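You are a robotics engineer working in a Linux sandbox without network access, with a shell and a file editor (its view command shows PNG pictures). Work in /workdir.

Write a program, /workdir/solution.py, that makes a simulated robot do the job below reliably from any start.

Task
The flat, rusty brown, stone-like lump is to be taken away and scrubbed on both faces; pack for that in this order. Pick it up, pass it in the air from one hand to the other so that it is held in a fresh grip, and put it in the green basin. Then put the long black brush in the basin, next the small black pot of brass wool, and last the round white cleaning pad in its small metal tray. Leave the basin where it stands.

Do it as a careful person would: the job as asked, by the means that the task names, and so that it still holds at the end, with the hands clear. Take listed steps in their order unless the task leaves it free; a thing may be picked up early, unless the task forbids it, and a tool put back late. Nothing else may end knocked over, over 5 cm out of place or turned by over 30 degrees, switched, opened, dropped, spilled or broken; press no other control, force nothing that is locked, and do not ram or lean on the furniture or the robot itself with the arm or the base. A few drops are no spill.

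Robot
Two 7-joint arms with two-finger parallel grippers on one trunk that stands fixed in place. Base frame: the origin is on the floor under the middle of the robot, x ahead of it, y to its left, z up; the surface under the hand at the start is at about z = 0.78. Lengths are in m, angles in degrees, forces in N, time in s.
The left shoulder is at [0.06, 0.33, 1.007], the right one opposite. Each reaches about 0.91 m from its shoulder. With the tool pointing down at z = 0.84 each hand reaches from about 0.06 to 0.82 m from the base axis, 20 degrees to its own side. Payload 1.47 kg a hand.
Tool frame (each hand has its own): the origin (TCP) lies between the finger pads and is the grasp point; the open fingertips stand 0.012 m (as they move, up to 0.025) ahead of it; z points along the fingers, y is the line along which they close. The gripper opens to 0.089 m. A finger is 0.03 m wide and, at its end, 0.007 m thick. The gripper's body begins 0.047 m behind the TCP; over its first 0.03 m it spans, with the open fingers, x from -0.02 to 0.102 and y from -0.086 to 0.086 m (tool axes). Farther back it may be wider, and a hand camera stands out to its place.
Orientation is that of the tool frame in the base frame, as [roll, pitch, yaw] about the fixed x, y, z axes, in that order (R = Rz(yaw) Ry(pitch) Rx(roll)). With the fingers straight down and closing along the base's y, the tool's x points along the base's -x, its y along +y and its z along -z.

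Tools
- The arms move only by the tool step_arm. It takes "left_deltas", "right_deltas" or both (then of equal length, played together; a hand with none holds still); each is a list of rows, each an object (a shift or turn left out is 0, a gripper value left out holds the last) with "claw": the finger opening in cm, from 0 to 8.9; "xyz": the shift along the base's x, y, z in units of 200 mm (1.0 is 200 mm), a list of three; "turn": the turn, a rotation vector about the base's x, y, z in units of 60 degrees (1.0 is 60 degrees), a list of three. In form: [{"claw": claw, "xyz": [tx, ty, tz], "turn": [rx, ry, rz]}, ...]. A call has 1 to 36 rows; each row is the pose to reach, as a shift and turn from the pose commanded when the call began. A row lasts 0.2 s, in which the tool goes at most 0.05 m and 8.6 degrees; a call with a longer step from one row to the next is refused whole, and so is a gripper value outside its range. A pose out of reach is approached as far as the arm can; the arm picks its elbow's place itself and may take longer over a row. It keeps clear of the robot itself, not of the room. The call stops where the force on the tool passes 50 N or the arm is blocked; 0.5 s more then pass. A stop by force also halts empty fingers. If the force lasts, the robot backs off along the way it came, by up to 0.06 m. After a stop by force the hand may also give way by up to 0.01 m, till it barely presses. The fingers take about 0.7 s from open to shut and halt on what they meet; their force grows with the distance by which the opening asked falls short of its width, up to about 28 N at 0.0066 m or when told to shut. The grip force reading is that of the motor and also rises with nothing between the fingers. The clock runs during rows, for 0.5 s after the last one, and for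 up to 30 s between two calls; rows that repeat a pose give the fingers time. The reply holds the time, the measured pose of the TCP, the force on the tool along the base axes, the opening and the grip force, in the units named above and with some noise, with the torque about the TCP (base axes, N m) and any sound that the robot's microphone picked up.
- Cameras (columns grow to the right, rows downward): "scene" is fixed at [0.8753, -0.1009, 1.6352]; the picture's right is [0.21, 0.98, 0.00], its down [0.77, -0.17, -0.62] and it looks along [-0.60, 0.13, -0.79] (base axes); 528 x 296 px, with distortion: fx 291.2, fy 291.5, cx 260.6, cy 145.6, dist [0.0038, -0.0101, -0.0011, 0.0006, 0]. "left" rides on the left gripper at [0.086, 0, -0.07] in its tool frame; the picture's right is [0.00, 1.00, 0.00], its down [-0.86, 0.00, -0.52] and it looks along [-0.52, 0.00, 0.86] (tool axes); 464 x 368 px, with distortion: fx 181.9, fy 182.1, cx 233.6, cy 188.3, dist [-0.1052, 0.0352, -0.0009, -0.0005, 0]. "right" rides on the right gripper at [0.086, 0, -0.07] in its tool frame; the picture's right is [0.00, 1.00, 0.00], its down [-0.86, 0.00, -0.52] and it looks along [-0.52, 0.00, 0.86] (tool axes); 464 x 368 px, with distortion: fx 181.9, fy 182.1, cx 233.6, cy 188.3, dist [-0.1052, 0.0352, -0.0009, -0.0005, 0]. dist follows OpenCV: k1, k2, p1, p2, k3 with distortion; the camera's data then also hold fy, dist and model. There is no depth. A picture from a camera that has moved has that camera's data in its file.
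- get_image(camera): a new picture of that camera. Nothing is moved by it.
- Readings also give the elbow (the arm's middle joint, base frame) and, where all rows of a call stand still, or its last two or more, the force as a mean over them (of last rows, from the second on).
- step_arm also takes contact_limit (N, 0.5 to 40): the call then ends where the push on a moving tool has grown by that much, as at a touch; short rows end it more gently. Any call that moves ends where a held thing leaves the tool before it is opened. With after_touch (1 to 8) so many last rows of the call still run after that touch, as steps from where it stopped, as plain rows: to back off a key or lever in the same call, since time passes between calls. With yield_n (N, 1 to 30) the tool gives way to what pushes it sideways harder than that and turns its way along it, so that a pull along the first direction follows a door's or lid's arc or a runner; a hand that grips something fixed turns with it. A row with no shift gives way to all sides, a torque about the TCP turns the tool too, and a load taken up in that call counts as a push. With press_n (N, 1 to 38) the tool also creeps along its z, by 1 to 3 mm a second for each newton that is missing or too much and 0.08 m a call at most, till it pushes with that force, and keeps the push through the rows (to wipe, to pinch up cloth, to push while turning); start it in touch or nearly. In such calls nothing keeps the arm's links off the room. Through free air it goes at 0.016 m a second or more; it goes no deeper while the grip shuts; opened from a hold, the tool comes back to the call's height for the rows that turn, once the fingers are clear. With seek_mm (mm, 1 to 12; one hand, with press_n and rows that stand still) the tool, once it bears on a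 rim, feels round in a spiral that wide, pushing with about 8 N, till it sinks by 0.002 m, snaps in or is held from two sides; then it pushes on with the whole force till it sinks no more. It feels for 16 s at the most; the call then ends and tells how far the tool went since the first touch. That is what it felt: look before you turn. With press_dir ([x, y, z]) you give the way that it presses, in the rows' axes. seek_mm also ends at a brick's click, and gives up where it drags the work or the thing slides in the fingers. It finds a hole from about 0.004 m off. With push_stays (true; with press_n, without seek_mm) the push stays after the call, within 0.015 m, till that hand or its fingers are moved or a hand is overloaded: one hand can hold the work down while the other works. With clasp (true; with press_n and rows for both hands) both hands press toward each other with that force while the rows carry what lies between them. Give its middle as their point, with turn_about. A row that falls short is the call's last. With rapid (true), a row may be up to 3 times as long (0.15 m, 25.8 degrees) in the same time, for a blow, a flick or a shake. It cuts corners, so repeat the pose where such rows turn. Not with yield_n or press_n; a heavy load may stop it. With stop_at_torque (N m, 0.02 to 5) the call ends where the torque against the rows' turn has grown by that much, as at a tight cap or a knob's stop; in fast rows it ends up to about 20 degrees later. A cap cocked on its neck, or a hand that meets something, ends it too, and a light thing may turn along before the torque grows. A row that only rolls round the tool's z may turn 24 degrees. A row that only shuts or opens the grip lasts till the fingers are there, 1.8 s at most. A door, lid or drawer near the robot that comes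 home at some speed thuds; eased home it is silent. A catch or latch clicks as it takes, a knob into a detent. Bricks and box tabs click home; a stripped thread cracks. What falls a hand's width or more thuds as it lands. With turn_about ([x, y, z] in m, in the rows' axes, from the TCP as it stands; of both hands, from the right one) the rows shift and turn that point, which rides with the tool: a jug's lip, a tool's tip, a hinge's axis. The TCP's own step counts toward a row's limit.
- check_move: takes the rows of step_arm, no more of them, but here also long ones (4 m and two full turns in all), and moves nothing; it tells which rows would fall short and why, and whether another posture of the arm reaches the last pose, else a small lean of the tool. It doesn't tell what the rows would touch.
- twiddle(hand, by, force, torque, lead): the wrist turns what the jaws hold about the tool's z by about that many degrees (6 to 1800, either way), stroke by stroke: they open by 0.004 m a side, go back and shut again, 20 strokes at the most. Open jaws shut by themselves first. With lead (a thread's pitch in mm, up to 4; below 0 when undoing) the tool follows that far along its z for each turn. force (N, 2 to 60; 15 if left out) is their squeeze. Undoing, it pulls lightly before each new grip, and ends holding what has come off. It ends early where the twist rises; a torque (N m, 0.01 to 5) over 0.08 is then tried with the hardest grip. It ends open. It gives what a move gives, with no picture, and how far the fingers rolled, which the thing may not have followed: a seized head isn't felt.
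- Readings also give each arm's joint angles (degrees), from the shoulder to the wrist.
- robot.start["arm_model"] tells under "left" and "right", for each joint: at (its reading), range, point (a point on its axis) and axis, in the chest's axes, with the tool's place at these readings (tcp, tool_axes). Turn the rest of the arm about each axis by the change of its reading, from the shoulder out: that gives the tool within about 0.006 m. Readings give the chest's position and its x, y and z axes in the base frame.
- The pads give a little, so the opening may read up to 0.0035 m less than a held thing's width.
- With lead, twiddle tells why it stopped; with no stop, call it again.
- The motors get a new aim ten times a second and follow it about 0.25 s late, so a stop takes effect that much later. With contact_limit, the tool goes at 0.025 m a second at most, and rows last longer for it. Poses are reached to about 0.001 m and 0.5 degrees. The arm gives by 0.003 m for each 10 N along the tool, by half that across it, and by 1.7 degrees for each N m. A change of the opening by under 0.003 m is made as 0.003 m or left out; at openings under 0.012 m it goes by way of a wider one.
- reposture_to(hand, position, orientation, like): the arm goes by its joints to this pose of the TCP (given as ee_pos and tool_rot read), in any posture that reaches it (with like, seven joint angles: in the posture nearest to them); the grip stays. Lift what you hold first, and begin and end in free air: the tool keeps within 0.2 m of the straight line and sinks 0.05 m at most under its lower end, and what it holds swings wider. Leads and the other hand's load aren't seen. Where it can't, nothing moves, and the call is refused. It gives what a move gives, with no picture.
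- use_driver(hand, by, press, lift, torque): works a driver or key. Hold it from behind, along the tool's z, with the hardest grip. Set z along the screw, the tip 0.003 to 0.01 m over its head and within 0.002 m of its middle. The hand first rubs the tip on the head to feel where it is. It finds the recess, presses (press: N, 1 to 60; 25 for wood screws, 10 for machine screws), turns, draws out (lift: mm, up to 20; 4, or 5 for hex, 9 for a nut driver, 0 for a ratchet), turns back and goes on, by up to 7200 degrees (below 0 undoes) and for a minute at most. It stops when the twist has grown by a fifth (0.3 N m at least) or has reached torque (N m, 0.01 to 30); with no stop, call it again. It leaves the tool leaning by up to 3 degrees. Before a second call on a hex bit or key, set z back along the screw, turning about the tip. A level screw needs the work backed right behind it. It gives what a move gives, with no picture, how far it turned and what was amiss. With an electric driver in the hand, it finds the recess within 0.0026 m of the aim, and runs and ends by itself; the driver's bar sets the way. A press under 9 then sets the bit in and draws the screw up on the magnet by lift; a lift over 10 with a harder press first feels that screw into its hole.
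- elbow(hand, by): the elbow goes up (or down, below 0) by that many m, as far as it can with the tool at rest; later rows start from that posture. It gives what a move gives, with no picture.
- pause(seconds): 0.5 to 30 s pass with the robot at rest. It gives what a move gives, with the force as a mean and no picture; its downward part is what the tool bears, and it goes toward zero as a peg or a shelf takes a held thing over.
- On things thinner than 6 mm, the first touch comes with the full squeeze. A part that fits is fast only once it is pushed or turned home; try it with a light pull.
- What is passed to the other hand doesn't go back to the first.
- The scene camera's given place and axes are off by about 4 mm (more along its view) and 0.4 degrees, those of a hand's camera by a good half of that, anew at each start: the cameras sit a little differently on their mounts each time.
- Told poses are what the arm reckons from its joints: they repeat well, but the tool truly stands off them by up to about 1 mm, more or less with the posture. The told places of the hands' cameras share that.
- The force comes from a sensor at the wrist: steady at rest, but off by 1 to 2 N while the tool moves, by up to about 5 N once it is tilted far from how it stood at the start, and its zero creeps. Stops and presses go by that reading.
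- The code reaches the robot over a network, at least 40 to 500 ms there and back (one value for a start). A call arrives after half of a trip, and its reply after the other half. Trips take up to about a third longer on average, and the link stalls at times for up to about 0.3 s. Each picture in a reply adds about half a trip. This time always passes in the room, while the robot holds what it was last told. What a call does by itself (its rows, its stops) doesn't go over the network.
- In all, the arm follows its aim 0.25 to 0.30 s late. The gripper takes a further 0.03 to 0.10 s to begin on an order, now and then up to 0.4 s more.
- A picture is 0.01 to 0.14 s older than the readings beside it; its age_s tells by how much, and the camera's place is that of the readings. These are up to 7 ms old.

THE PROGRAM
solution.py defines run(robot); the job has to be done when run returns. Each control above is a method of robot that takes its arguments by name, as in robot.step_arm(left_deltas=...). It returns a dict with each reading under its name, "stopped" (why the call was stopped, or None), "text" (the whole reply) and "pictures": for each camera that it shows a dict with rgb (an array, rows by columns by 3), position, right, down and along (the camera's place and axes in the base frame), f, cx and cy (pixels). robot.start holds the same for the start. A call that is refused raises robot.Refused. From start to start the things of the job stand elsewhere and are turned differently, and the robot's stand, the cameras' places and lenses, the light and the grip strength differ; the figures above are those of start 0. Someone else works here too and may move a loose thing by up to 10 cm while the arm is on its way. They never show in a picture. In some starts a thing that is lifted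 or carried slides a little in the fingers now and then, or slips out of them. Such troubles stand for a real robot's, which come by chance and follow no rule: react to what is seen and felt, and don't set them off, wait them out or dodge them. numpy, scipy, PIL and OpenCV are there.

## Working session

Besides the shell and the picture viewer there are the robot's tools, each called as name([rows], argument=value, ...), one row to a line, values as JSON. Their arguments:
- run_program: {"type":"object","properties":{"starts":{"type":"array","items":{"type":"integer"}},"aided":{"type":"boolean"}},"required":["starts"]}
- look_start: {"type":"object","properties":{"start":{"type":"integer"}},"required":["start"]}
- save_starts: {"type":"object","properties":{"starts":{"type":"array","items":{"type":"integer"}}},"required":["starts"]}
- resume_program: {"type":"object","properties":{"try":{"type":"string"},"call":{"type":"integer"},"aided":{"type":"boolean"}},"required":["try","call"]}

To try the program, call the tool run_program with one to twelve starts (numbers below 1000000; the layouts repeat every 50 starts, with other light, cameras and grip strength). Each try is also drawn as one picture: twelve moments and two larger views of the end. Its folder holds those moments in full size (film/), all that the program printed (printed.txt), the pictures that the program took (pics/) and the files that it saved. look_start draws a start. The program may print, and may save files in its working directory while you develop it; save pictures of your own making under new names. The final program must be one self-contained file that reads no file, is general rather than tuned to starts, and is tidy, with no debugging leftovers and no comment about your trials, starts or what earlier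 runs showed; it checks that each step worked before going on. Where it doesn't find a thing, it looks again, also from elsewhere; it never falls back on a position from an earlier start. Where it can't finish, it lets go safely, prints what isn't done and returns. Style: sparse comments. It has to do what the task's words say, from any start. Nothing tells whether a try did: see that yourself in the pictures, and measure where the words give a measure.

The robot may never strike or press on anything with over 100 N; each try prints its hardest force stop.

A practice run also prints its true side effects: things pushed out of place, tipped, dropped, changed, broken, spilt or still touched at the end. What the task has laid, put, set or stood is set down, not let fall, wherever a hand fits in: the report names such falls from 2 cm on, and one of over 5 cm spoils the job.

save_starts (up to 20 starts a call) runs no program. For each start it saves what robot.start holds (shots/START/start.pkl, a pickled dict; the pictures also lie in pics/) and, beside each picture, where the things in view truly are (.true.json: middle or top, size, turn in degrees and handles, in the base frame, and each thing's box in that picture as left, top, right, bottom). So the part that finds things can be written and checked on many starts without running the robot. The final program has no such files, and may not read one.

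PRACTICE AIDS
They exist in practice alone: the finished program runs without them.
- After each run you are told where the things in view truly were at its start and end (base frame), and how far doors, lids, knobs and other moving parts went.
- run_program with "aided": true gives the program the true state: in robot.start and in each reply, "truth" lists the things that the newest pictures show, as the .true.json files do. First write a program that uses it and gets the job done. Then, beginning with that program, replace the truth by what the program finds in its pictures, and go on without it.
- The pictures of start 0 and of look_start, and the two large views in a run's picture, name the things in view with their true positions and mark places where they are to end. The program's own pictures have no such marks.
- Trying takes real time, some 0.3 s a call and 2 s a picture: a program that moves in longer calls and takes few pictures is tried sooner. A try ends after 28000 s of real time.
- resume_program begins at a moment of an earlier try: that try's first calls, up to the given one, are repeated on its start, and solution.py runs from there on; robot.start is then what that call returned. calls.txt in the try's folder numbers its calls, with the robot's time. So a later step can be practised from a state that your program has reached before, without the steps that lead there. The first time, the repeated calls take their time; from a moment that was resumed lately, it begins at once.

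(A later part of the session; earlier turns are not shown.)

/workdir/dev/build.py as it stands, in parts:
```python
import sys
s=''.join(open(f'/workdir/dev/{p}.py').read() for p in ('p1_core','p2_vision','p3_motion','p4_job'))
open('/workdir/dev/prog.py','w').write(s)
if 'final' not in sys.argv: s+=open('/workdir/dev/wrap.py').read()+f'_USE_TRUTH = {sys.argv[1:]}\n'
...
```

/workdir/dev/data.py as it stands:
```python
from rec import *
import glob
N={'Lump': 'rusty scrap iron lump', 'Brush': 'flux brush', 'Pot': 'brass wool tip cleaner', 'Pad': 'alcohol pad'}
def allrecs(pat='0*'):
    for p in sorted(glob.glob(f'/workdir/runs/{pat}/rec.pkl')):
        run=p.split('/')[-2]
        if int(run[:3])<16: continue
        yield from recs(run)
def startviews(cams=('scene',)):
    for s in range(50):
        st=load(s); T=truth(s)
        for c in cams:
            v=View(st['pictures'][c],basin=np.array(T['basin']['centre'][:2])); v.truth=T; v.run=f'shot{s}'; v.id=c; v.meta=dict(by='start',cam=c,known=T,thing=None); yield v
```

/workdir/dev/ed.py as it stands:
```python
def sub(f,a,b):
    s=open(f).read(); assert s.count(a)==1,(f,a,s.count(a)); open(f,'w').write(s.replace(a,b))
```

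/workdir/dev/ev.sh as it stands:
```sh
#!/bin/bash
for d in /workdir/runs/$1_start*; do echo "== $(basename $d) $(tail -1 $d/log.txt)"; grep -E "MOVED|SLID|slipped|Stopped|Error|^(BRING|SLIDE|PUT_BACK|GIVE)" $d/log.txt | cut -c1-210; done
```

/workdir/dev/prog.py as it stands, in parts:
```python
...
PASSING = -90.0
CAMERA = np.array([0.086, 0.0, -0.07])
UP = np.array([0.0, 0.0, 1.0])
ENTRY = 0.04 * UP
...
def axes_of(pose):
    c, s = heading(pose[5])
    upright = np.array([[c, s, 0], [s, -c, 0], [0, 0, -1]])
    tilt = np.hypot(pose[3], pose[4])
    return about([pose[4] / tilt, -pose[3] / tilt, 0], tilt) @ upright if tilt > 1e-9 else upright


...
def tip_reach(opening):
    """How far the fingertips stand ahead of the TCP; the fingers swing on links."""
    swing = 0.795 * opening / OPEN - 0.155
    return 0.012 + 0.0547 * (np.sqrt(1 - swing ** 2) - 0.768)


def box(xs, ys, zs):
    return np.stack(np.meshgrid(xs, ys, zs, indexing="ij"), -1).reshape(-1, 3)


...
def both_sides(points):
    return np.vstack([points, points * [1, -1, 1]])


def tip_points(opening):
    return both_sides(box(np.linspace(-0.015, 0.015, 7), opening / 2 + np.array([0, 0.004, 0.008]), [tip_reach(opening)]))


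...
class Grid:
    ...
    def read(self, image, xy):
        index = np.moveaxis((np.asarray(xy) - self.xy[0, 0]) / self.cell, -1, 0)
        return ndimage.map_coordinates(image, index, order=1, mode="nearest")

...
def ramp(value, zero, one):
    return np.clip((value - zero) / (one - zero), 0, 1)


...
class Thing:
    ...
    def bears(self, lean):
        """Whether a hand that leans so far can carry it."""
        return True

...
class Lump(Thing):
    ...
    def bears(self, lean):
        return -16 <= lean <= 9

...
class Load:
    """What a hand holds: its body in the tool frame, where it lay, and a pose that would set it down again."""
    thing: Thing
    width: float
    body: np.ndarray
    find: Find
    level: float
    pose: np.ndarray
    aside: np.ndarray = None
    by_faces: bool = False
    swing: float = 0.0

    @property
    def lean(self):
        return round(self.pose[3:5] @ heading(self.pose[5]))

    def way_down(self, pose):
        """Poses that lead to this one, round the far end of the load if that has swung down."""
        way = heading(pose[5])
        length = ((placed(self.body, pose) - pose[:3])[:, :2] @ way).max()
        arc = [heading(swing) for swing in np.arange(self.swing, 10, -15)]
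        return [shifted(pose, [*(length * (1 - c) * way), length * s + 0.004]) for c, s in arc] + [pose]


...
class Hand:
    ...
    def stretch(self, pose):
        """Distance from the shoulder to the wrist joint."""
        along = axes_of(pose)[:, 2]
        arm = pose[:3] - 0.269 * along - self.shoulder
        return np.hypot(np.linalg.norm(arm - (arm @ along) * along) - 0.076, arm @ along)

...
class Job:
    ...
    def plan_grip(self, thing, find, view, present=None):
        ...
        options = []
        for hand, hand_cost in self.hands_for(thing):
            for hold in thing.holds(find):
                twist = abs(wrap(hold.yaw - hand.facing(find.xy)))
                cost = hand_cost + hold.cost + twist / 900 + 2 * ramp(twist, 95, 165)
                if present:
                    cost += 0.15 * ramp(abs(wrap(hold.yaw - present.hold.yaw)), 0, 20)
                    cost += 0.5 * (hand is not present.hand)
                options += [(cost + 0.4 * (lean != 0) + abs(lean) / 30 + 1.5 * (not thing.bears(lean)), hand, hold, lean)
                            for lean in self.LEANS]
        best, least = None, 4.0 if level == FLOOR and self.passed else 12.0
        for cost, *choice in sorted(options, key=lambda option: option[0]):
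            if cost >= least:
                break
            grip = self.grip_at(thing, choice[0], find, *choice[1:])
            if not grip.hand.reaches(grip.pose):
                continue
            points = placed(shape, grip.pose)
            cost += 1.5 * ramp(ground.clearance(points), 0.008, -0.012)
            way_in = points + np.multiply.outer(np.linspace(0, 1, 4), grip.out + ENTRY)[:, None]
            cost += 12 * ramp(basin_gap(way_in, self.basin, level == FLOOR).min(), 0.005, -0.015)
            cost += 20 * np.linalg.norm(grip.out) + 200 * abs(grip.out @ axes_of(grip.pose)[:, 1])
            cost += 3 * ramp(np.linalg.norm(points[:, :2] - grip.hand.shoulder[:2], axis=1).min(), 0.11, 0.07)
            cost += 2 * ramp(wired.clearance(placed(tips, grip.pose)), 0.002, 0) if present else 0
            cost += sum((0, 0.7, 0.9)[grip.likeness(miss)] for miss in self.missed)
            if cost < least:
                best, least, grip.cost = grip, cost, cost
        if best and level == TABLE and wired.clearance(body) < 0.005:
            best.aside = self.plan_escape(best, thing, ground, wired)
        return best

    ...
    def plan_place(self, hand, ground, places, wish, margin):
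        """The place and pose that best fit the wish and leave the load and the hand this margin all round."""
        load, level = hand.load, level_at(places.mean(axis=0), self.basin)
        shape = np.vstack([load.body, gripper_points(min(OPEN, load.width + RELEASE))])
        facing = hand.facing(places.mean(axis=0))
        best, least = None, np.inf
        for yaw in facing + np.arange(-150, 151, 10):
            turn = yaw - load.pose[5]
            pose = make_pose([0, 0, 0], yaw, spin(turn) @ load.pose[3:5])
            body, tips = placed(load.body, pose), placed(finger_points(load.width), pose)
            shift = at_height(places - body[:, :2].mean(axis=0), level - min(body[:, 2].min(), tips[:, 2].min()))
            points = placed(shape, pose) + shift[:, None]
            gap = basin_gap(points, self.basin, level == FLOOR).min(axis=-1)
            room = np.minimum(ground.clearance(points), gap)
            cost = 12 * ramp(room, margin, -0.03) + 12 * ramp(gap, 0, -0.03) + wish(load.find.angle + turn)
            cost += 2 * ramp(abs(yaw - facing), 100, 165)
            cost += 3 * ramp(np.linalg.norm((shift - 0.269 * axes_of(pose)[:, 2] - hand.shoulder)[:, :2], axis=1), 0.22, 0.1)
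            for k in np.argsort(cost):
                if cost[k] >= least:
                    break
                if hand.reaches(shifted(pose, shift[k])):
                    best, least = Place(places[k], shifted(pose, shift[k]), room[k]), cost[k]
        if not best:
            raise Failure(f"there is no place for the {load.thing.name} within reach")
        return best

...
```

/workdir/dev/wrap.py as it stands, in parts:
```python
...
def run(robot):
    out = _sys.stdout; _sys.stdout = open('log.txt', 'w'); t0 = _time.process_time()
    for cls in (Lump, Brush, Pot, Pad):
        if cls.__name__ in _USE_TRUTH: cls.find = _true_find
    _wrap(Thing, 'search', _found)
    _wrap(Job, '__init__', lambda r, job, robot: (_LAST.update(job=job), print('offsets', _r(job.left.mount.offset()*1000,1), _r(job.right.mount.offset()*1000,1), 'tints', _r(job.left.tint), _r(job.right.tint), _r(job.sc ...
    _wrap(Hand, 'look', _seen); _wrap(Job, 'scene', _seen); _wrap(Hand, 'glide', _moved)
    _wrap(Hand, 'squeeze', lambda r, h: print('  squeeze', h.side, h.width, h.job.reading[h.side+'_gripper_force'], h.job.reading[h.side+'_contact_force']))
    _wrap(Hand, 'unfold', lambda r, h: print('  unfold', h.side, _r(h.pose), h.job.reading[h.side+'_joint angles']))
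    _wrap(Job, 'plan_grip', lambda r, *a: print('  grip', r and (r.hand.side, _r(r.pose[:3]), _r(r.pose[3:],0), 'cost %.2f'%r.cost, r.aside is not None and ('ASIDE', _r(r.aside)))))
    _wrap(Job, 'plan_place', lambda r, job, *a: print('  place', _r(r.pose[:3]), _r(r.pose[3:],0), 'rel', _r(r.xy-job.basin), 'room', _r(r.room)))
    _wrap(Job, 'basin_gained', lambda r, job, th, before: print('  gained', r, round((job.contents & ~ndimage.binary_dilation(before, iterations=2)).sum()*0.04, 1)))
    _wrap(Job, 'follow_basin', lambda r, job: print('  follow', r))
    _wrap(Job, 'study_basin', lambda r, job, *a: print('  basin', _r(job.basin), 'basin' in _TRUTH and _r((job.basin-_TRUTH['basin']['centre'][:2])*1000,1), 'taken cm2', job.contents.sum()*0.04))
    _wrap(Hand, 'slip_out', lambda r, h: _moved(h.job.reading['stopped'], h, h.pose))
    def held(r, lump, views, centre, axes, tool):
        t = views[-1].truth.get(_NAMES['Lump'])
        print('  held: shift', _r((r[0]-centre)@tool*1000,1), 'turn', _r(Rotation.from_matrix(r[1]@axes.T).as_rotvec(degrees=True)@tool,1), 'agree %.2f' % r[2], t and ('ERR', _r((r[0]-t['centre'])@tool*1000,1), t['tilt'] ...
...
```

```bash
cd /workdir/dev; cat > /tmp/e.py <<'E'
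import sys; sys.path.insert(0,'/workdir/dev')
from ed import sub
sub('p4_job.py','''    aside: np.ndarray = None
    cost: float = 0.0
''','''    aside: np.ndarray = None
''')
sub('p4_job.py','best, least, grip.cost = grip, cost, cost','best, least = grip, cost')
sub('wrap.py',"'cost %.2f'%r.cost, ","")
sub('p4_job.py','''                options += [(cost + 0.4 * (lean != 0) + abs(lean) / 30 + 1.5 * (not thing.bears(lean)), hand, hold, lean)
                            for lean in self.LEANS]
''','''                for lean in self.LEANS:
                    lean_cost = 0.4 * (lean != 0) + abs(lean) / 30 + 1.5 * (not thing.bears(lean))
                    options.append((cost + lean_cost, hand, hold, lean))
''')
sub('p4_job.py','''            cost += 3 * ramp(np.linalg.norm((shift - 0.269 * axes_of(pose)[:, 2] - hand.shoulder)[:, :2], axis=1), 0.22, 0.1)
''','''            wrist = shift - WRIST * axes_of(pose)[:, 2] - hand.shoulder
            cost += 3 * ramp(np.linalg.norm(wrist[:, :2], axis=1), 0.22, 0.1)
''')
sub('p3_motion.py','pose[:3] - 0.269 * along','pose[:3] - WRIST * along')
sub('p1_core.py','''CAMERA = np.array([0.086, 0.0, -0.07])
''','''CAMERA, WRIST = np.array([0.086, 0.0, -0.07]), 0.269
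''')
sub('p1_core.py','''    return both_sides(box(np.linspace(-0.015, 0.015, 7), opening / 2 + np.array([0, 0.004, 0.008]), [tip_reach(opening)]))
''','''    across = opening / 2 + np.array([0, 0.004, 0.008])
    return both_sides(box(np.linspace(-0.015, 0.015, 7), across, [tip_reach(opening)]))
''')
E
python /tmp/e.py; python build.py; awk 'length>120{print FILENAME": "FNR": "length}' p*.py; python -m pyflakes prog.py 2>&1 | head; python - <<'E'
import re,collections
s=open('/workdir/dev/prog.py').read()
w=collections.Counter(re.findall(r'[A-Za-z_]\w+',re.sub(r'""".*?"""|#.*','',s)))
print([k for k in re.findall(r'(?:def|class) (\w+)',s)+re.findall(r'\b([A-Z_]{3,})\b',s) if w[k]<2])
E
```

```text
python3.13: No module named pyflakes
['run', 'TCP', 'MORPH_BLACKHAT', 'MORPH_TOPHAT', 'BORDER_REPLICATE', 'MORPH_CLOSE', 'MORPH_OPEN']
```

run_program(starts=[313,304,305,331,341,342,309,311,322,335,339,327], aided=true)

```text
start 313: the program ran to its end; ended at 285 s after 122 calls; force stops 0; side effects: none; picture: runs/030_start313/film.png
truly, at the start (base frame, m): rusty scrap iron lump middle [0.394, -0.311, 0.792], turned -145.0 degrees; basin top [0.34, 0.13, 0.784], turned 90.0 degrees; flux brush middle [0.657, -0.11, 0.789], turned -174.0 degrees; brass wool tip cleaner middle [0.54, 0.13, 0.795], turned 90.0 degrees; alcohol pad middle [0.636, 0.128, 0.787], turned 9.0 degrees; basin middle [0.34, 0.13, 0.833], turned 90.0 degrees; insulating tape middle [0.5, -0.165, 0.789], turned 90.0 degrees; lid middle [0.52, -0.07, 0.798], turned 90.0 degrees; rosin tin middle [0.52, -0.07, 0.79], turned 90.0 degrees; tube neck board middle [0.535, -0.281, 0.789], turned 90.0 degrees; soldering iron middle [0.573, 0.23, 0.825], turned -180.0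 degrees; solder reel middle [0.566, 0.028, 0.794], turned 70.0 degrees; soldering station middle [0.544, 0.38, 0.83], turned 90.0 degrees; soldering iron stand middle [0.58, 0.23, 0.807], turned 90.0 degrees
truly, at the end (base frame, m): rusty scrap iron lump middle [0.343, 0.076, 0.796], turned 28.0 degrees; basin top [0.34, 0.13, 0.784], turned 90.0 degrees; flux brush middle [0.284, 0.137, 0.793], turned -101.0 degrees; brass wool tip cleaner middle [0.34, 0.18, 0.799], turned 44.0 degrees; alcohol pad middle [0.41, 0.139, 0.791], turned -143.0 degrees; cross screwdriver middle [0.23, -0.45, 0.795], turned 90.0 degrees; soldering station plug middle [0.52, 0.653, 0.88], turned 0.0 degrees; soldering station middle [0.544, 0.38, 0.83], turned 90.0 degrees; soldering station cord middle [0.514, 0.56, 0.794]; anode cap middle [0.545, -0.445, 0.787], turned 90.0 degrees; degaussing lead middle [0.599, -0.556, 0.8]; temperature dial middle [0.618, 0.398, 0.813], turned to 0.0 degrees (shut 0.0, open 270.0); tube neck board middle [0.535, -0.281, 0.789], turned 90.0 degrees; soldering station switch middle [0.611, 0.344, 0.814], turned to -12.0 degrees (shut -12.0, open 12.0); basin middle [0.34, 0.13, 0.833], turned 90.0 degrees
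truly, parts that move: temperature dial turns from 0 (shut) to 270 (open) degrees: 0 at the start, 0 to 0 on the way, 0 at the end; soldering station switch turns from -12 (shut) to 12 (open) degrees: -12 at the start, -12 to -12 on the way, -12 at the end; lighter lever slides from 0 (shut) to 3 (open) mm: -0 at the start, -0 to -0 on the way, -0 at the end
All four things are in the basin.
cpu 9 s pics 27 calls 122

start 304: the program ran to its end; ended at 405 s after 137 calls; force stops 0; side effects: none; picture: runs/030_start304/film.png
truly, at the start (base frame, m): rusty scrap iron lump middle [0.367, -0.123, 0.792], turned -6.0 degrees; basin top [0.34, 0.13, 0.784], turned 90.0 degrees; flux brush middle [0.836, 0.128, 0.789], turned 64.0 degrees; brass wool tip cleaner middle [0.54, 0.13, 0.795], turned 90.0 degrees; alcohol pad middle [0.66, 0.107, 0.787], turned -145.0 degrees; lid middle [0.52, -0.07, 0.798], turned 90.0 degrees; insulating tape middle [0.5, -0.165, 0.789], turned 90.0 degrees; solder reel middle [0.566, 0.028, 0.794], turned 70.0 degrees; basin middle [0.34, 0.13, 0.833], turned 90.0 degrees; tube neck board middle [0.535, -0.281, 0.789], turned 90.0 degrees; capacitor discharger middle [0.677, -0.019, 0.787], turned 102.0 degrees; thick cable offcut middle [0.678, -0.142, 0.784]; small circuit board middle [0.687, -0.212, 0.79], turned 111.0 degrees; screen wire middle [0.697, -0.31, 0.81]
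truly, at the end (base frame, m): rusty scrap iron lump middle [0.343, 0.082, 0.796], turned -141.0 degrees; basin top [0.34, 0.13, 0.784], turned 90.0 degrees; flux brush middle [0.293, 0.139, 0.793], turned 74.0 degrees; brass wool tip cleaner middle [0.355, 0.175, 0.799], turned 75.0 degrees; alcohol pad middle [0.414, 0.132, 0.791], turned 59.0 degrees; cross screwdriver middle [0.23, -0.45, 0.795], turned 90.0 degrees; soldering station middle [0.544, 0.38, 0.83], turned 90.0 degrees; soldering station cord middle [0.514, 0.56, 0.794]; anode cap middle [0.545, -0.445, 0.787], turned 90.0 degrees; degaussing lead middle [0.599, -0.556, 0.8]; temperature dial middle [0.618, 0.398, 0.813], turned to 0.0 degrees (shut 0.0, open 270.0); tube neck board middle [0.535, -0.281, 0.789], turned 90.0 degrees; soldering station switch middle [0.611, 0.344, 0.814], turned to -12.0 degrees (shut -12.0, open 12.0); basin middle [0.34, 0.13, 0.833], turned 90.0 degrees
truly, parts that move: temperature dial turns from 0 (shut) to 270 (open) degrees: 0 at the start, 0 to 0 on the way, 0 at the end; soldering station switch turns from -12 (shut) to 12 (open) degrees: -12 at the start, -12 to -12 on the way, -12 at the end; lighter lever slides from 0 (shut) to 3 (open) mm: -0 at the start, -0 to -0 on the way, -0 at the end
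All four things are in the basin.
cpu 12 s pics 28 calls 137

start 305: the program ran to its end; ended at 283 s after 115 calls; force stops 0; side effects: none; picture: runs/030_start305/film.png
truly, at the start (base frame, m): rusty scrap iron lump middle [0.337, -0.314, 0.792], turned 149.0 degrees; basin top [0.34, 0.13, 0.784], turned 90.0 degrees; flux brush middle [0.333, -0.141, 0.789], turned -171.0 degrees; brass wool tip cleaner middle [0.54, 0.13, 0.795], turned 90.0 degrees; alcohol pad middle [0.655, 0.133, 0.787], turned -164.0 degrees; basin middle [0.34, 0.13, 0.833], turned 90.0 degrees; insulating tape middle [0.5, -0.165, 0.789], turned 90.0 degrees; soldering iron middle [0.573, 0.23, 0.825], turned -180.0 degrees; solder reel middle [0.566, 0.028, 0.794], turned 70.0 degrees; lid middle [0.52, -0.07, 0.798], turned 90.0 degrees; tube neck board middle [0.535, -0.281, 0.789], turned 90.0 degrees; rosin tin middle [0.52, -0.07, 0.79], turned 90.0 degrees; soldering iron stand middle [0.58, 0.23, 0.807], turned 90.0 degrees; soldering station middle [0.544, 0.38, 0.83], turned 90.0 degrees
truly, at the end (base frame, m): rusty scrap iron lump middle [0.34, 0.078, 0.796], turned 32.0 degrees; basin top [0.34, 0.13, 0.784], turned 90.0 degrees; flux brush middle [0.286, 0.133, 0.793], turned 85.0 degrees; brass wool tip cleaner middle [0.34, 0.177, 0.799], turned 64.0 degrees; alcohol pad middle [0.41, 0.144, 0.791], turned 50.0 degrees; cross screwdriver middle [0.23, -0.45, 0.795], turned 90.0 degrees; soldering station plug middle [0.52, 0.653, 0.88], turned 0.0 degrees; soldering station middle [0.544, 0.38, 0.83], turned 90.0 degrees; soldering station cord middle [0.514, 0.56, 0.794]; anode cap middle [0.545, -0.445, 0.787], turned 90.0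 degrees; degaussing lead middle [0.599, -0.556, 0.8]; tube screw middle [0.571, -0.682, 0.837], turned 99.0 degrees; temperature dial middle [0.618, 0.398, 0.813], turned to 0.0 degrees (shut 0.0, open 270.0); tube neck board middle [0.535, -0.281, 0.789], turned 90.0 degrees; soldering station switch middle [0.611, 0.344, 0.814], turned to -12.0 degrees (shut -12.0, open 12.0); basin middle [0.34, 0.13, 0.833], turned 90.0 degrees
truly, parts that move: temperature dial turns from 0 (shut) to 270 (open) degrees: 0 at the start, 0 to 0 on the way, 0 at the end; soldering station switch turns from -12 (shut) to 12 (open) degrees: -12 at the start, -12 to -12 on the way, -12 at the end
All four things are in the basin.
cpu 10 s pics 25 calls 115

start 331: the program ran to its end; ended at 347 s after 152 calls; force stops 0; side effects: none; picture: runs/030_start331/film.png
truly, at the start (base frame, m): rusty scrap iron lump middle [0.354, -0.229, 0.792], turned 170.0 degrees; basin top [0.39, 0.08, 0.784], turned 90.0 degrees; flux brush middle [0.495, -0.352, 0.789], turned -107.0 degrees; brass wool tip cleaner middle [0.59, 0.08, 0.795], turned 90.0 degrees; alcohol pad middle [0.675, 0.09, 0.787], turned 90.0 degrees; basin middle [0.39, 0.08, 0.833], turned 90.0 degrees; insulating tape middle [0.55, -0.215, 0.789], turned 90.0 degrees; lid middle [0.57, -0.12, 0.798], turned 90.0 degrees; rosin tin middle [0.57, -0.12, 0.79], turned 90.0 degrees
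truly, at the end (base frame, m): rusty scrap iron lump middle [0.389, 0.029, 0.796], turned 34.0 degrees; basin top [0.39, 0.08, 0.784], turned 90.0 degrees; flux brush middle [0.342, 0.103, 0.793], turned -119.0 degrees; brass wool tip cleaner middle [0.402, 0.117, 0.799], turned 58.0 degrees; alcohol pad middle [0.463, 0.079, 0.791], turned -36.0 degrees; cross screwdriver middle [0.28, -0.5, 0.795], turned 90.0 degrees; soldering station cord middle [0.564, 0.51, 0.794]; soldering station middle [0.594, 0.33, 0.83], turned 90.0 degrees; anode cap middle [0.595, -0.495, 0.787], turned 90.0 degrees; tube neck board middle [0.585, -0.331, 0.789], turned 90.0 degrees
truly, parts that move: soldering station switch turns from -12 (shut) to 12 (open) degrees: -12 at the start, -12 to -12 on the way, -12 at the end; temperature dial turns from 0 (shut) to 270 (open) degrees: 0 at the start, 0 to 0 on the way, 0 at the end
the rusty lump slipped from the right hand; fetching it again
the rusty lump slipped from the right hand; fetching it again
All four things are in the basin.
cpu 13 s pics 34 calls 152

start 341: the program ran to its end; ended at 280 s after 122 calls; force stops 0; side effects: none; picture: runs/030_start341/film.png
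truly, at the start (base frame, m): rusty scrap iron lump middle [0.323, -0.183, 0.792], turned 115.0 degrees; basin top [0.34, 0.13, 0.784], turned 90.0 degrees; flux brush middle [0.376, -0.073, 0.789], turned -162.0 degrees; brass wool tip cleaner middle [0.54, 0.13, 0.795], turned 90.0 degrees; alcohol pad middle [0.629, 0.123, 0.787], turned 83.0 degrees; basin middle [0.34, 0.13, 0.833], turned 90.0 degrees; insulating tape middle [0.5, -0.165, 0.789], turned 90.0 degrees; soldering iron middle [0.573, 0.23, 0.825], turned -180.0 degrees; lid middle [0.52, -0.07, 0.798], turned 90.0 degrees; rosin tin middle [0.52, -0.07, 0.79], turned 90.0 degrees; solder reel middle [0.566, 0.028, 0.794], turned 70.0 degrees; tube neck board middle [0.535, -0.281, 0.789], turned 90.0 degrees; soldering station middle [0.544, 0.38, 0.83], turned 90.0 degrees; soldering iron stand middle [0.58, 0.23, 0.807], turned 90.0 degrees
truly, at the end (base frame, m): rusty scrap iron lump middle [0.341, 0.078, 0.796], turned 30.0 degrees; basin top [0.34, 0.13, 0.784], turned 90.0 degrees; flux brush middle [0.304, 0.13, 0.793], turned 64.0 degrees; brass wool tip cleaner middle [0.393, 0.16, 0.799], turned -6.0 degrees; alcohol pad middle [0.278, 0.167, 0.791], turned 78.0 degrees; cross screwdriver middle [0.23, -0.45, 0.795], turned 90.0 degrees; soldering station plug middle [0.52, 0.653, 0.88], turned 0.0 degrees; soldering station middle [0.544, 0.38, 0.83], turned 90.0 degrees; soldering station cord middle [0.514, 0.56, 0.794]; anode cap middle [0.545, -0.445, 0.787], turned 90.0 degrees; temperature dial middle [0.618, 0.398, 0.813], turned to 0.0 degrees (shut 0.0, open 270.0); tube neck board middle [0.535, -0.281, 0.789], turned 90.0 degrees; soldering station switch middle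 [0.611, 0.344, 0.814], turned to -12.0 degrees (shut -12.0, open 12.0); basin middle [0.34, 0.13, 0.833], turned 90.0 degrees
truly, parts that move: temperature dial turns from 0 (shut) to 270 (open) degrees: 0 at the start, 0 to 0 on the way, 0 at the end; soldering station switch turns from -12 (shut) to 12 (open) degrees: -12 at the start, -12 to -12 on the way, -12 at the end
All four things are in the basin.
cpu 11 s pics 28 calls 122

start 342: the program ran to its end; ended at 364 s after 136 calls; force stops 0; side effects: none; picture: runs/030_start342/film.png
truly, at the start (base frame, m): rusty scrap iron lump middle [0.261, -0.123, 0.792], turned 146.0 degrees; basin top [0.34, 0.13, 0.784], turned 90.0 degrees; flux brush middle [0.342, -0.224, 0.789], turned -162.0 degrees; brass wool tip cleaner middle [0.54, 0.13, 0.795], turned 90.0 degrees; alcohol pad middle [0.834, 0.159, 0.787], turned 147.0 degrees; basin middle [0.34, 0.13, 0.833], turned 90.0 degrees; lid middle [0.52, -0.07, 0.798], turned 90.0 degrees; soldering iron middle [0.573, 0.23, 0.825], turned -180.0 degrees; insulating tape middle [0.5, -0.165, 0.789], turned 90.0 degrees; rosin tin middle [0.52, -0.07, 0.79], turned 90.0 degrees; solder reel middle [0.566, 0.027, 0.794], turned 70.0 degrees; soldering iron stand middle [0.58, 0.23, 0.807], turned 90.0 degrees; soldering station middle [0.544, 0.38, 0.83], turned 90.0 degrees; tube neck board middle [0.535, -0.281, 0.789], turned 90.0 degrees; soldering station switch middle [0.611, 0.344, 0.814], turned to -12.0 degrees (shut -12.0, open 12.0)
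truly, at the end (base frame, m): rusty scrap iron lump middle [0.34, 0.076, 0.796], turned 34.0 degrees; basin top [0.34, 0.13, 0.784], turned 90.0 degrees; flux brush middle [0.289, 0.141, 0.793], turned 84.0 degrees; brass wool tip cleaner middle [0.342, 0.177, 0.799], turned 79.0 degrees; alcohol pad middle [0.404, 0.144, 0.791], turned 149.0 degrees; cross screwdriver middle [0.23, -0.45, 0.795], turned 90.0 degrees; soldering station plug middle [0.52, 0.653, 0.88], turned 0.0 degrees; soldering station middle [0.544, 0.38, 0.83], turned 90.0 degrees; soldering station cord middle [0.514, 0.56, 0.794]; anode cap middle [0.545, -0.445, 0.787], turned 90.0 degrees; temperature dial middle [0.619, 0.398, 0.813], turned to 0.0 degrees (shut 0.0, open 270.0); tube neck board middle [0.535, -0.281, 0.789], turned 90.0 degrees; soldering station switch middle [0.611, 0.344, 0.814], turned to -12.0 degrees (shut -12.0, open 12.0); basin middle [0.34, 0.13, 0.833], turned 90.0 degrees
truly, parts that move: soldering station switch turns from -12 (shut) to 12 (open) degrees: -12 at the start, -12 to -12 on the way, -12 at the end; temperature dial turns from 0 (shut) to 270 (open) degrees: 0 at the start, 0 to 0 on the way, 0 at the end
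the black brush slipped from the left hand; fetching it again
All four things are in the basin.
cpu 14 s pics 30 calls 136

start 309: the program ran to its end; ended at 323 s after 121 calls; force stops 0; side effects: none; picture: runs/030_start309/film.png
truly, at the start (base frame, m): rusty scrap iron lump middle [0.245, -0.182, 0.792], turned -9.0 degrees; basin top [0.34, 0.08, 0.784], turned 90.0 degrees; flux brush middle [0.629, -0.038, 0.789], turned 91.0 degrees; brass wool tip cleaner middle [0.643, 0.089, 0.795], turned 179.0 degrees; alcohol pad middle [0.831, 0.081, 0.787], turned 19.0 degrees; basin middle [0.34, 0.08, 0.833], turned 90.0 degrees; lid middle [0.52, -0.12, 0.798], turned 90.0 degrees; rosin tin middle [0.52, -0.12, 0.79], turned 90.0 degrees; insulating tape middle [0.5, -0.215, 0.789], turned 90.0 degrees; soldering iron middle [0.573, 0.18, 0.825], turned -180.0 degrees; soldering station middle [0.544, 0.33, 0.83], turned 90.0 degrees; solder reel middle [0.566, -0.022, 0.794], turned 70.0 degrees; soldering iron stand middle [0.58, 0.18, 0.807], turned 90.0 degrees; soldering station switch middle [0.611, 0.294, 0.814], turned to -12.0 degrees (shut -12.0, open 12.0); tube neck board middle [0.535, -0.331, 0.789], turned 90.0 degrees; temperature dial middle [0.618, 0.348, 0.813], turned to 0.0 degrees (shut 0.0, open 270.0)
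truly, at the end (base frame, m): rusty scrap iron lump middle [0.339, 0.03, 0.796], turned 159.0 degrees; basin top [0.34, 0.08, 0.784], turned 90.0 degrees; flux brush middle [0.299, 0.096, 0.793], turned 68.0 degrees; brass wool tip cleaner middle [0.377, 0.112, 0.799], turned 147.0 degrees; alcohol pad middle [0.411, 0.058, 0.791], turned 17.0 degrees; cross screwdriver middle [0.23, -0.5, 0.795], turned 90.0 degrees; soldering station plug middle [0.52, 0.603, 0.88], turned 0.0 degrees; soldering station cord middle [0.514, 0.51, 0.794]; soldering station middle [0.544, 0.33, 0.83], turned 90.0 degrees; anode cap middle [0.545, -0.495, 0.787], turned 90.0 degrees; tube neck board middle [0.535, -0.331, 0.789], turned 90.0 degrees; temperature dial middle [0.618, 0.348, 0.813], turned to 0.0 degrees (shut 0.0, open 270.0); bench power supply plug middle [0.68, 0.603, 0.88], turned 0.0 degrees; insulating tape middle [0.5, -0.215, 0.789], turned 90.0 degrees; soldering station switch middle [0.611, 0.294, 0.814], turned to -12.0 degrees (shut -12.0, open 12.0)
truly, parts that move: soldering station switch turns from -12 (shut) to 12 (open) degrees: -12 at the start, -12 to -12 on the way, -12 at the end; temperature dial turns from 0 (shut) to 270 (open) degrees: 0 at the start, 0 to 0 on the way, 0 at the end; lighter lever slides from 0 (shut) to 3 (open) mm: -0 at the start, -0 to -0 on the way, -0 at the end
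All four things are in the basin.
cpu 11 s pics 26 calls 121

start 311: the program ran to its end; ended at 245 s after 111 calls; force stops 0; side effects: none; picture: runs/030_start311/film.png
truly, at the start (base frame, m): rusty scrap iron lump middle [0.428, -0.343, 0.792], turned 67.0 degrees; basin top [0.34, 0.13, 0.784], turned 90.0 degrees; flux brush middle [0.62, -0.015, 0.789], turned 94.0 degrees; brass wool tip cleaner middle [0.54, 0.13, 0.795], turned 90.0 degrees; alcohol pad middle [0.832, 0.157, 0.787], turned -54.0 degrees; basin middle [0.34, 0.13, 0.833], turned 90.0 degrees; insulating tape middle [0.5, -0.165, 0.789], turned 90.0 degrees; lid middle [0.52, -0.07, 0.798], turned 90.0 degrees; soldering iron middle [0.573, 0.23, 0.825], turned -180.0 degrees; rosin tin middle [0.52, -0.07, 0.79], turned 90.0 degrees; solder reel middle [0.566, 0.028, 0.794], turned 70.0 degrees; tube neck board middle [0.535, -0.281, 0.789], turned 90.0 degrees; soldering iron stand middle [0.58, 0.23, 0.807], turned 90.0 degrees; soldering station middle [0.544, 0.38, 0.83], turned 90.0 degrees
truly, at the end (base frame, m): rusty scrap iron lump middle [0.339, 0.08, 0.796], turned 34.0 degrees; basin top [0.34, 0.13, 0.784], turned 90.0 degrees; flux brush middle [0.289, 0.139, 0.793], turned 84.0 degrees; brass wool tip cleaner middle [0.346, 0.179, 0.799], turned 74.0 degrees; alcohol pad middle [0.405, 0.145, 0.791], turned -49.0 degrees; cross screwdriver middle [0.23, -0.45, 0.795], turned 90.0 degrees; soldering station plug middle [0.52, 0.653, 0.88], turned 0.0 degrees; soldering station middle [0.544, 0.38, 0.83], turned 90.0 degrees; soldering station cord middle [0.514, 0.56, 0.794]; anode cap middle [0.545, -0.445, 0.787], turned 90.0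 degrees; temperature dial middle [0.618, 0.398, 0.813], turned to 0.0 degrees (shut 0.0, open 270.0); tube neck board middle [0.535, -0.281, 0.789], turned 90.0 degrees; basin middle [0.34, 0.13, 0.833], turned 90.0 degrees
truly, parts that move: temperature dial turns from 0 (shut) to 270 (open) degrees: 0 at the start, 0 to 0 on the way, 0 at the end; soldering station switch turns from -12 (shut) to 12 (open) degrees: -12 at the start, -12 to -12 on the way, -12 at the end; lighter lever slides from 0 (shut) to 3 (open) mm: -0 at the start, -0 to -0 on the way, -0 at the end
All four things are in the basin.
cpu 9 s pics 24 calls 111

start 322: the program ran to its end; ended at 281 s after 115 calls; force stops 0; side effects: none; picture: runs/030_start322/film.png
truly, at the start (base frame, m): rusty scrap iron lump middle [0.323, -0.056, 0.792], turned -126.0 degrees; basin top [0.34, 0.18, 0.784], turned 90.0 degrees; flux brush middle [0.62, 0.035, 0.789], turned 94.0 degrees; brass wool tip cleaner middle [0.622, 0.184, 0.795], turned 37.0 degrees; alcohol pad middle [0.827, 0.182, 0.787], turned 123.0 degrees; basin middle [0.34, 0.18, 0.833], turned 90.0 degrees; lid middle [0.52, -0.02, 0.798], turned 90.0 degrees; insulating tape middle [0.5, -0.115, 0.789], turned 90.0 degrees; rosin tin middle [0.52, -0.02, 0.79], turned 90.0 degrees; soldering iron middle [0.573, 0.28, 0.825], turned -180.0 degrees; tube neck board middle [0.535, -0.231, 0.789], turned 90.0 degrees; solder reel middle [0.566, 0.077, 0.794], turned 70.0 degrees; soldering station middle [0.544, 0.43, 0.83], turned 90.0 degrees; soldering iron stand middle [0.58, 0.28, 0.807], turned 90.0 degrees; thick cable offcut middle [0.678, -0.092, 0.784]; small circuit board middle [0.687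, -0.163, 0.79], turned 111.0 degrees
truly, at the end (base frame, m): rusty scrap iron lump middle [0.344, 0.125, 0.796], turned -140.0 degrees; basin top [0.34, 0.18, 0.784], turned 90.0 degrees; flux brush middle [0.293, 0.183, 0.793], turned 81.0 degrees; brass wool tip cleaner middle [0.346, 0.222, 0.799], turned 68.0 degrees; alcohol pad middle [0.407, 0.19, 0.791], turned 144.0 degrees; cross screwdriver middle [0.23, -0.4, 0.795], turned 90.0 degrees; soldering station middle [0.544, 0.43, 0.83], turned 90.0 degrees; soldering station plug middle [0.52, 0.703, 0.88], turned 0.0 degrees; soldering station cord middle [0.514, 0.61, 0.794]; anode cap middle [0.545, -0.395, 0.787], turned 90.0 degrees; tube screw middle [0.57, -0.632, 0.837], turned 99.0 degrees; basin middle [0.34, 0.18, 0.833], turned 90.0 degrees; degaussing lead middle [0.599, -0.506, 0.8]; temperature dial middle [0.619, 0.448, 0.813], turned to 0.0 degrees (shut 0.0, open 270.0); soldering station switch middle [0.611, 0.394, 0.814], turned to -12.0 degrees (shut -12.0, open 12.0); soldering iron middle [0.573, 0.28, 0.825], turned -180.0 degrees
truly, parts that move: soldering station switch turns from -12 (shut) to 12 (open) degrees: -12 at the start, -12 to -12 on the way, -12 at the end; temperature dial turns from 0 (shut) to 270 (open) degrees: 0 at the start, 0 to 0 on the way, 0 at the end; lighter lever slides from 0 (shut) to 3 (open) mm: -0 at the start, -0 to -0 on the way, -0 at the end
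All four things are in the basin.
cpu 10 s pics 25 calls 115

start 335: the program ran to its end; ended at 280 s after 116 calls; force stops 0; side effects: none; picture: runs/030_start335/film.png
truly, at the start (base frame, m): rusty scrap iron lump middle [0.307, -0.199, 0.792], turned 54.0 degrees; basin top [0.34, 0.18, 0.784], turned 90.0 degrees; flux brush middle [0.62, 0.035, 0.789], turned 94.0 degrees; brass wool tip cleaner middle [0.54, 0.18, 0.795], turned 90.0 degrees; alcohol pad middle [0.832, 0.242, 0.787], turned 78.0 degrees; basin middle [0.34, 0.18, 0.833], turned 90.0 degrees; insulating tape middle [0.5, -0.115, 0.789], turned 90.0 degrees; lid middle [0.52, -0.02, 0.798], turned 90.0 degrees; soldering iron middle [0.573, 0.28, 0.825], turned -180.0 degrees; rosin tin middle [0.52, -0.02, 0.79], turned 90.0 degrees; solder reel middle [0.566, 0.077, 0.794], turned 70.0 degrees; soldering station middle [0.544, 0.43, 0.83], turned 90.0 degrees; soldering iron stand middle [0.58, 0.28, 0.807], turned 90.0 degrees; tube neck board middle [0.535, -0.231, 0.789], turned 90.0 degrees
truly, at the end (base frame, m): rusty scrap iron lump middle [0.343, 0.132, 0.796], turned -137.0 degrees; basin top [0.34, 0.18, 0.784], turned 90.0 degrees; flux brush middle [0.289, 0.188, 0.793], turned 82.0 degrees; brass wool tip cleaner middle [0.343, 0.228, 0.799], turned 51.0 degrees; alcohol pad middle [0.404, 0.192, 0.791], turned 91.0 degrees; cross screwdriver middle [0.23, -0.4, 0.795], turned 90.0 degrees; soldering station middle [0.544, 0.43, 0.83], turned 90.0 degrees; soldering station plug middle [0.52, 0.703, 0.88], turned 0.0 degrees; soldering station cord middle [0.514, 0.61, 0.794]; anode cap middle [0.545, -0.395, 0.787], turned 90.0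 degrees; tube screw middle [0.57, -0.632, 0.837], turned 99.0 degrees; basin middle [0.34, 0.18, 0.833], turned 90.0 degrees; degaussing lead middle [0.599, -0.506, 0.8]; temperature dial middle [0.619, 0.448, 0.813], turned to 0.0 degrees (shut 0.0, open 270.0); soldering station switch middle [0.611, 0.394, 0.814], turned to -12.0 degrees (shut -12.0, open 12.0); soldering iron middle [0.573, 0.28, 0.825], turned -180.0 degrees
truly, parts that move: temperature dial turns from 0 (shut) to 270 (open) degrees: 0 at the start, 0 to 0 on the way, 0 at the end; soldering station switch turns from -12 (shut) to 12 (open) degrees: -12 at the start, -12 to -12 on the way, -12 at the end
All four things are in the basin.
cpu 9 s pics 25 calls 116

start 339: the program ran to its end; ended at 254 s after 110 calls; force stops 0; side effects: none; picture: runs/030_start339/film.png
truly, at the start (base frame, m): rusty scrap iron lump middle [0.289, -0.135, 0.792], turned -87.0 degrees; basin top [0.34, 0.13, 0.784], turned 90.0 degrees; flux brush middle [0.62, -0.015, 0.789], turned 94.0 degrees; brass wool tip cleaner middle [0.62, 0.128, 0.795], turned -74.0 degrees; alcohol pad middle [0.86, 0.178, 0.787], turned 147.0 degrees; basin middle [0.34, 0.13, 0.833], turned 90.0 degrees; lid middle [0.52, -0.07, 0.798], turned 90.0 degrees; insulating tape middle [0.5, -0.165, 0.789], turned 90.0 degrees; rosin tin middle [0.52, -0.07, 0.79], turned 90.0 degrees; tube neck board middle [0.535, -0.281, 0.789], turned 90.0 degrees; solder reel middle [0.566, 0.027, 0.794], turned 70.0 degrees; soldering iron middle [0.573, 0.23, 0.825], turned -180.0 degrees; soldering station middle [0.544, 0.38, 0.83], turned 90.0 degrees
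truly, at the end (base frame, m): rusty scrap iron lump middle [0.343, 0.082, 0.796], turned -142.0 degrees; basin top [0.34, 0.13, 0.784], turned 90.0 degrees; flux brush middle [0.289, 0.135, 0.793], turned 85.0 degrees; brass wool tip cleaner middle [0.344, 0.178, 0.799], turned -59.0 degrees; alcohol pad middle [0.403, 0.141, 0.791], turned 161.0 degrees; cross screwdriver middle [0.23, -0.45, 0.795], turned 90.0 degrees; soldering station plug middle [0.52, 0.653, 0.88], turned 0.0 degrees; soldering station middle [0.544, 0.38, 0.83], turned 90.0 degrees; soldering station cord middle [0.514, 0.56, 0.794]; anode cap middle [0.545, -0.445, 0.787], turned 90.0 degrees; degaussing lead middle [0.599, -0.556, 0.8]; temperature dial middle [0.619, 0.398, 0.813], turned to 0.0 degrees (shut 0.0, open 270.0); tube neck board middle [0.535, -0.281, 0.789], turned 90.0 degrees; soldering station switch middle [0.611, 0.344, 0.814], turned to -12.0 degrees (shut -12.0, open 12.0); basin middle [0.34, 0.13, 0.833], turned 90.0 degrees
truly, parts that move: temperature dial turns from 0 (shut) to 270 (open) degrees: 0 at the start, 0 to 0 on the way, 0 at the end; soldering station switch turns from -12 (shut) to 12 (open) degrees: -12 at the start, -12 to -12 on the way, -12 at the end; lighter lever slides from 0 (shut) to 3 (open) mm: -0 at the start, -0 to -0 on the way, -0 at the end
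All four things are in the basin.
cpu 10 s pics 24 calls 110

start 327: the program ran to its end; ended at 326 s after 138 calls; force stops 0; side effects: none; picture: runs/030_start327/film.png
truly, at the start (base frame, m): rusty scrap iron lump middle [0.343, -0.152, 0.792], turned 4.0 degrees; basin top [0.39, 0.13, 0.784], turned 90.0 degrees; flux brush middle [0.67, -0.015, 0.789], turned 94.0 degrees; brass wool tip cleaner middle [0.485, -0.085, 0.795], turned -85.0 degrees; alcohol pad middle [0.653, 0.129, 0.787], turned -142.0 degrees; basin middle [0.39, 0.13, 0.833], turned 90.0 degrees; soldering iron middle [0.623, 0.23, 0.825], turned -180.0 degrees; soldering station middle [0.594, 0.38, 0.83], turned 90.0 degrees; insulating tape middle [0.55, -0.165, 0.789], turned 90.0 degrees; solder reel middle [0.616, 0.028, 0.794], turned 70.0 degrees; soldering iron stand middle [0.63, 0.23, 0.807], turned 90.0 degrees; lid middle [0.57, -0.07, 0.798], turned 90.0 degrees; rosin tin middle [0.57, -0.07, 0.79], turned 90.0 degrees
truly, at the end (base frame, m): rusty scrap iron lump middle [0.393, 0.083, 0.796], turned -142.0 degrees; basin top [0.39, 0.13, 0.784], turned 90.0 degrees; flux brush middle [0.334, 0.13, 0.793], turned 89.0 degrees; brass wool tip cleaner middle [0.389, 0.179, 0.799], turned -77.0 degrees; alcohol pad middle [0.46, 0.143, 0.791], turned 76.0 degrees; cross screwdriver middle [0.28, -0.45, 0.795], turned 90.0 degrees; soldering station plug middle [0.57, 0.653, 0.88], turned 0.0 degrees; soldering station middle [0.594, 0.38, 0.83], turned 90.0 degrees; soldering station cord middle [0.564, 0.56, 0.794]; basin middle [0.39, 0.13, 0.833], turned 90.0 degrees; tube neck board middle [0.585, -0.281, 0.789], turned 90.0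 degrees
truly, parts that move: soldering station switch turns from -12 (shut) to 12 (open) degrees: -12 at the start, -12 to -12 on the way, -12 at the end; temperature dial turns from 0 (shut) to 270 (open) degrees: 0 at the start, 0 to 0 on the way, 0 at the end
All four things are in the basin.
cpu 11 s pics 31 calls 138
```

```bash
cd /workdir/dev; mkdir -p bak6; cp p*.py wrap.py bak6/; ./ev.sh 030 | grep -v "neck board\|battery" | cut -c1-220; cat fell.py | head -20
```

```text
== 030_start304 cpu 12 s pics 28 calls 137
BRING_NEARER black brush
== 030_start305 cpu 10 s pics 25 calls 115
  SLID call 62 t 150-157 left black brush [37.0, -1.0, 17.0] -> [36.0, -1.0, 20.0] tilt 0 -> 2 z 0.975 w 0.012 
== 030_start309 cpu 11 s pics 26 calls 121
  MOVED call 64 solder reel [0.566, -0.023, 0.794] -> [0.57, -0.021, 0.802] d 0.009 yaw 74.0 -> 77.0 tilt 34
  MOVED call 67 solder reel [0.57, -0.021, 0.802] -> [0.563, -0.024, 0.794] d 0.011 yaw 74.0 -> 69.0 tilt 0
== 030_start311 cpu 9 s pics 24 calls 111
== 030_start313 cpu 9 s pics 27 calls 122
  MOVED call 97 alcohol pad [0.636, 0.128, 0.787] -> [0.545, 0.111, 0.787] d 0.093 yaw 9.0 -> 13.0 tilt 0
== 030_start322 cpu 10 s pics 25 calls 115
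  SLID call 34 t 78-81 left rusty lump [-1.0, -0.0, 13.0] -> [-2.0, -0.0, 17.0] tilt 16 -> 41 z 0.953 w 0.0238 
== 030_start327 cpu 11 s pics 31 calls 138
  MOVED call 11 rusty scrap iron lump [0.343, -0.152, 0.792] -> [0.375, -0.072, 0.792] d 0.086 yaw 4.0 -> 9.0 tilt 0
SLIDE_CLEAR rusty lump
== 030_start331 cpu 13 s pics 34 calls 152
  MOVED call 11 rusty scrap iron lump [0.354, -0.229, 0.792] -> [0.402, -0.145, 0.792] d 0.097 yaw 170.0 -> 168.0 tilt 0
  SLID call 27 t 58-60 right rusty lump [-9.0, 3.0, 8.0] -> [10.0, -34.0, 162.0] tilt 0 -> 0 z 0.792 w 0.0061 stopped in row 8 (right hand): the held thing left the tool; the commanded pose is now the
the rusty lump slipped from the right hand; fetching it again
  SLID call 42 t 90-92 right rusty lump [2.0, 1.0, 8.0] -> [3.0, 3.0, 169.0] tilt 0 -> 0 z 0.792 w 0.0 stopped in row 6 (right hand): the held thing left the tool; the commanded pose is now the
the rusty lump slipped from the right hand; fetching it again
== 030_start335 cpu 9 s pics 25 calls 116
  SLID call 34 t 83-85 left rusty lump [-1.0, -0.0, 12.0] -> [0.0, 0.0, 15.0] tilt 15 -> 14 z 0.962 w 0.0235 
== 030_start339 cpu 10 s pics 24 calls 110
  SLID call 58 t 131-136 left black brush [35.0, 0.0, 17.0] -> [36.0, 0.0, 20.0] tilt 1 -> 2 z 0.975 w 0.012 
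  SLID call 101 t 226-232 left cleaning pad [-8.0, 1.0, 19.0] -> [-8.0, 0.0, 17.0] tilt 0 -> 0 z 0.916 w 0.0547 
== 030_start341 cpu 11 s pics 28 calls 122
  MOVED call 11 rusty scrap iron lump [0.323, -0.183, 0.792] -> [0.27, -0.158, 0.792] d 0.059 yaw 115.0 -> 113.0 tilt 0
== 030_start342 cpu 14 s pics 30 calls 136
  SLID call 34 t 89-94 left rusty lump [1.0, -0.0, 13.0] -> [1.0, -0.0, 20.0] tilt 9 -> 41 z 0.952 w 0.0236 
the black brush slipped from the left hand; fetching it again
  MOVED call 67 flux brush [0.343, -0.226, 0.789] -> [0.328, -0.31, 0.789] d 0.085 yaw -163.0 -> -165.0 tilt 0
from data import *
import sys,re
I=[];L=[]
for d in sorted(glob.glob(f'/workdir/runs/{sys.argv[1]}*')):
    run=d.split('/')[-1]; V=recs(run); lines=open(d+'/log.txt').read().splitlines()
    for k,l in enumerate(lines):
        if l.startswith('FELL') and (len(sys.argv)<3 or sys.argv[2] in l):
            i=next(int(m.split()[1]) for m in lines[k:] if m.startswith('  pic'))
            v=V[i]; c=np.array(eval(l[5:])['centre']); u=v.project(c[None])[0].round().astype(int)
            im=cv2.copyMakeBorder(v.rgb.astype('u1'),300,300,300,300,0)[u[1]+240:u[1]+360,u[0]+240:u[0]+360]
            I.append(cv2.resize(im,None,fx=2.2,fy=2.2,interpolation=cv2.INTER_CUBIC)); L.append(f'{run[-3:]} {i}')
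sheet(I,5,'/workdir/view/a.png',L)
```

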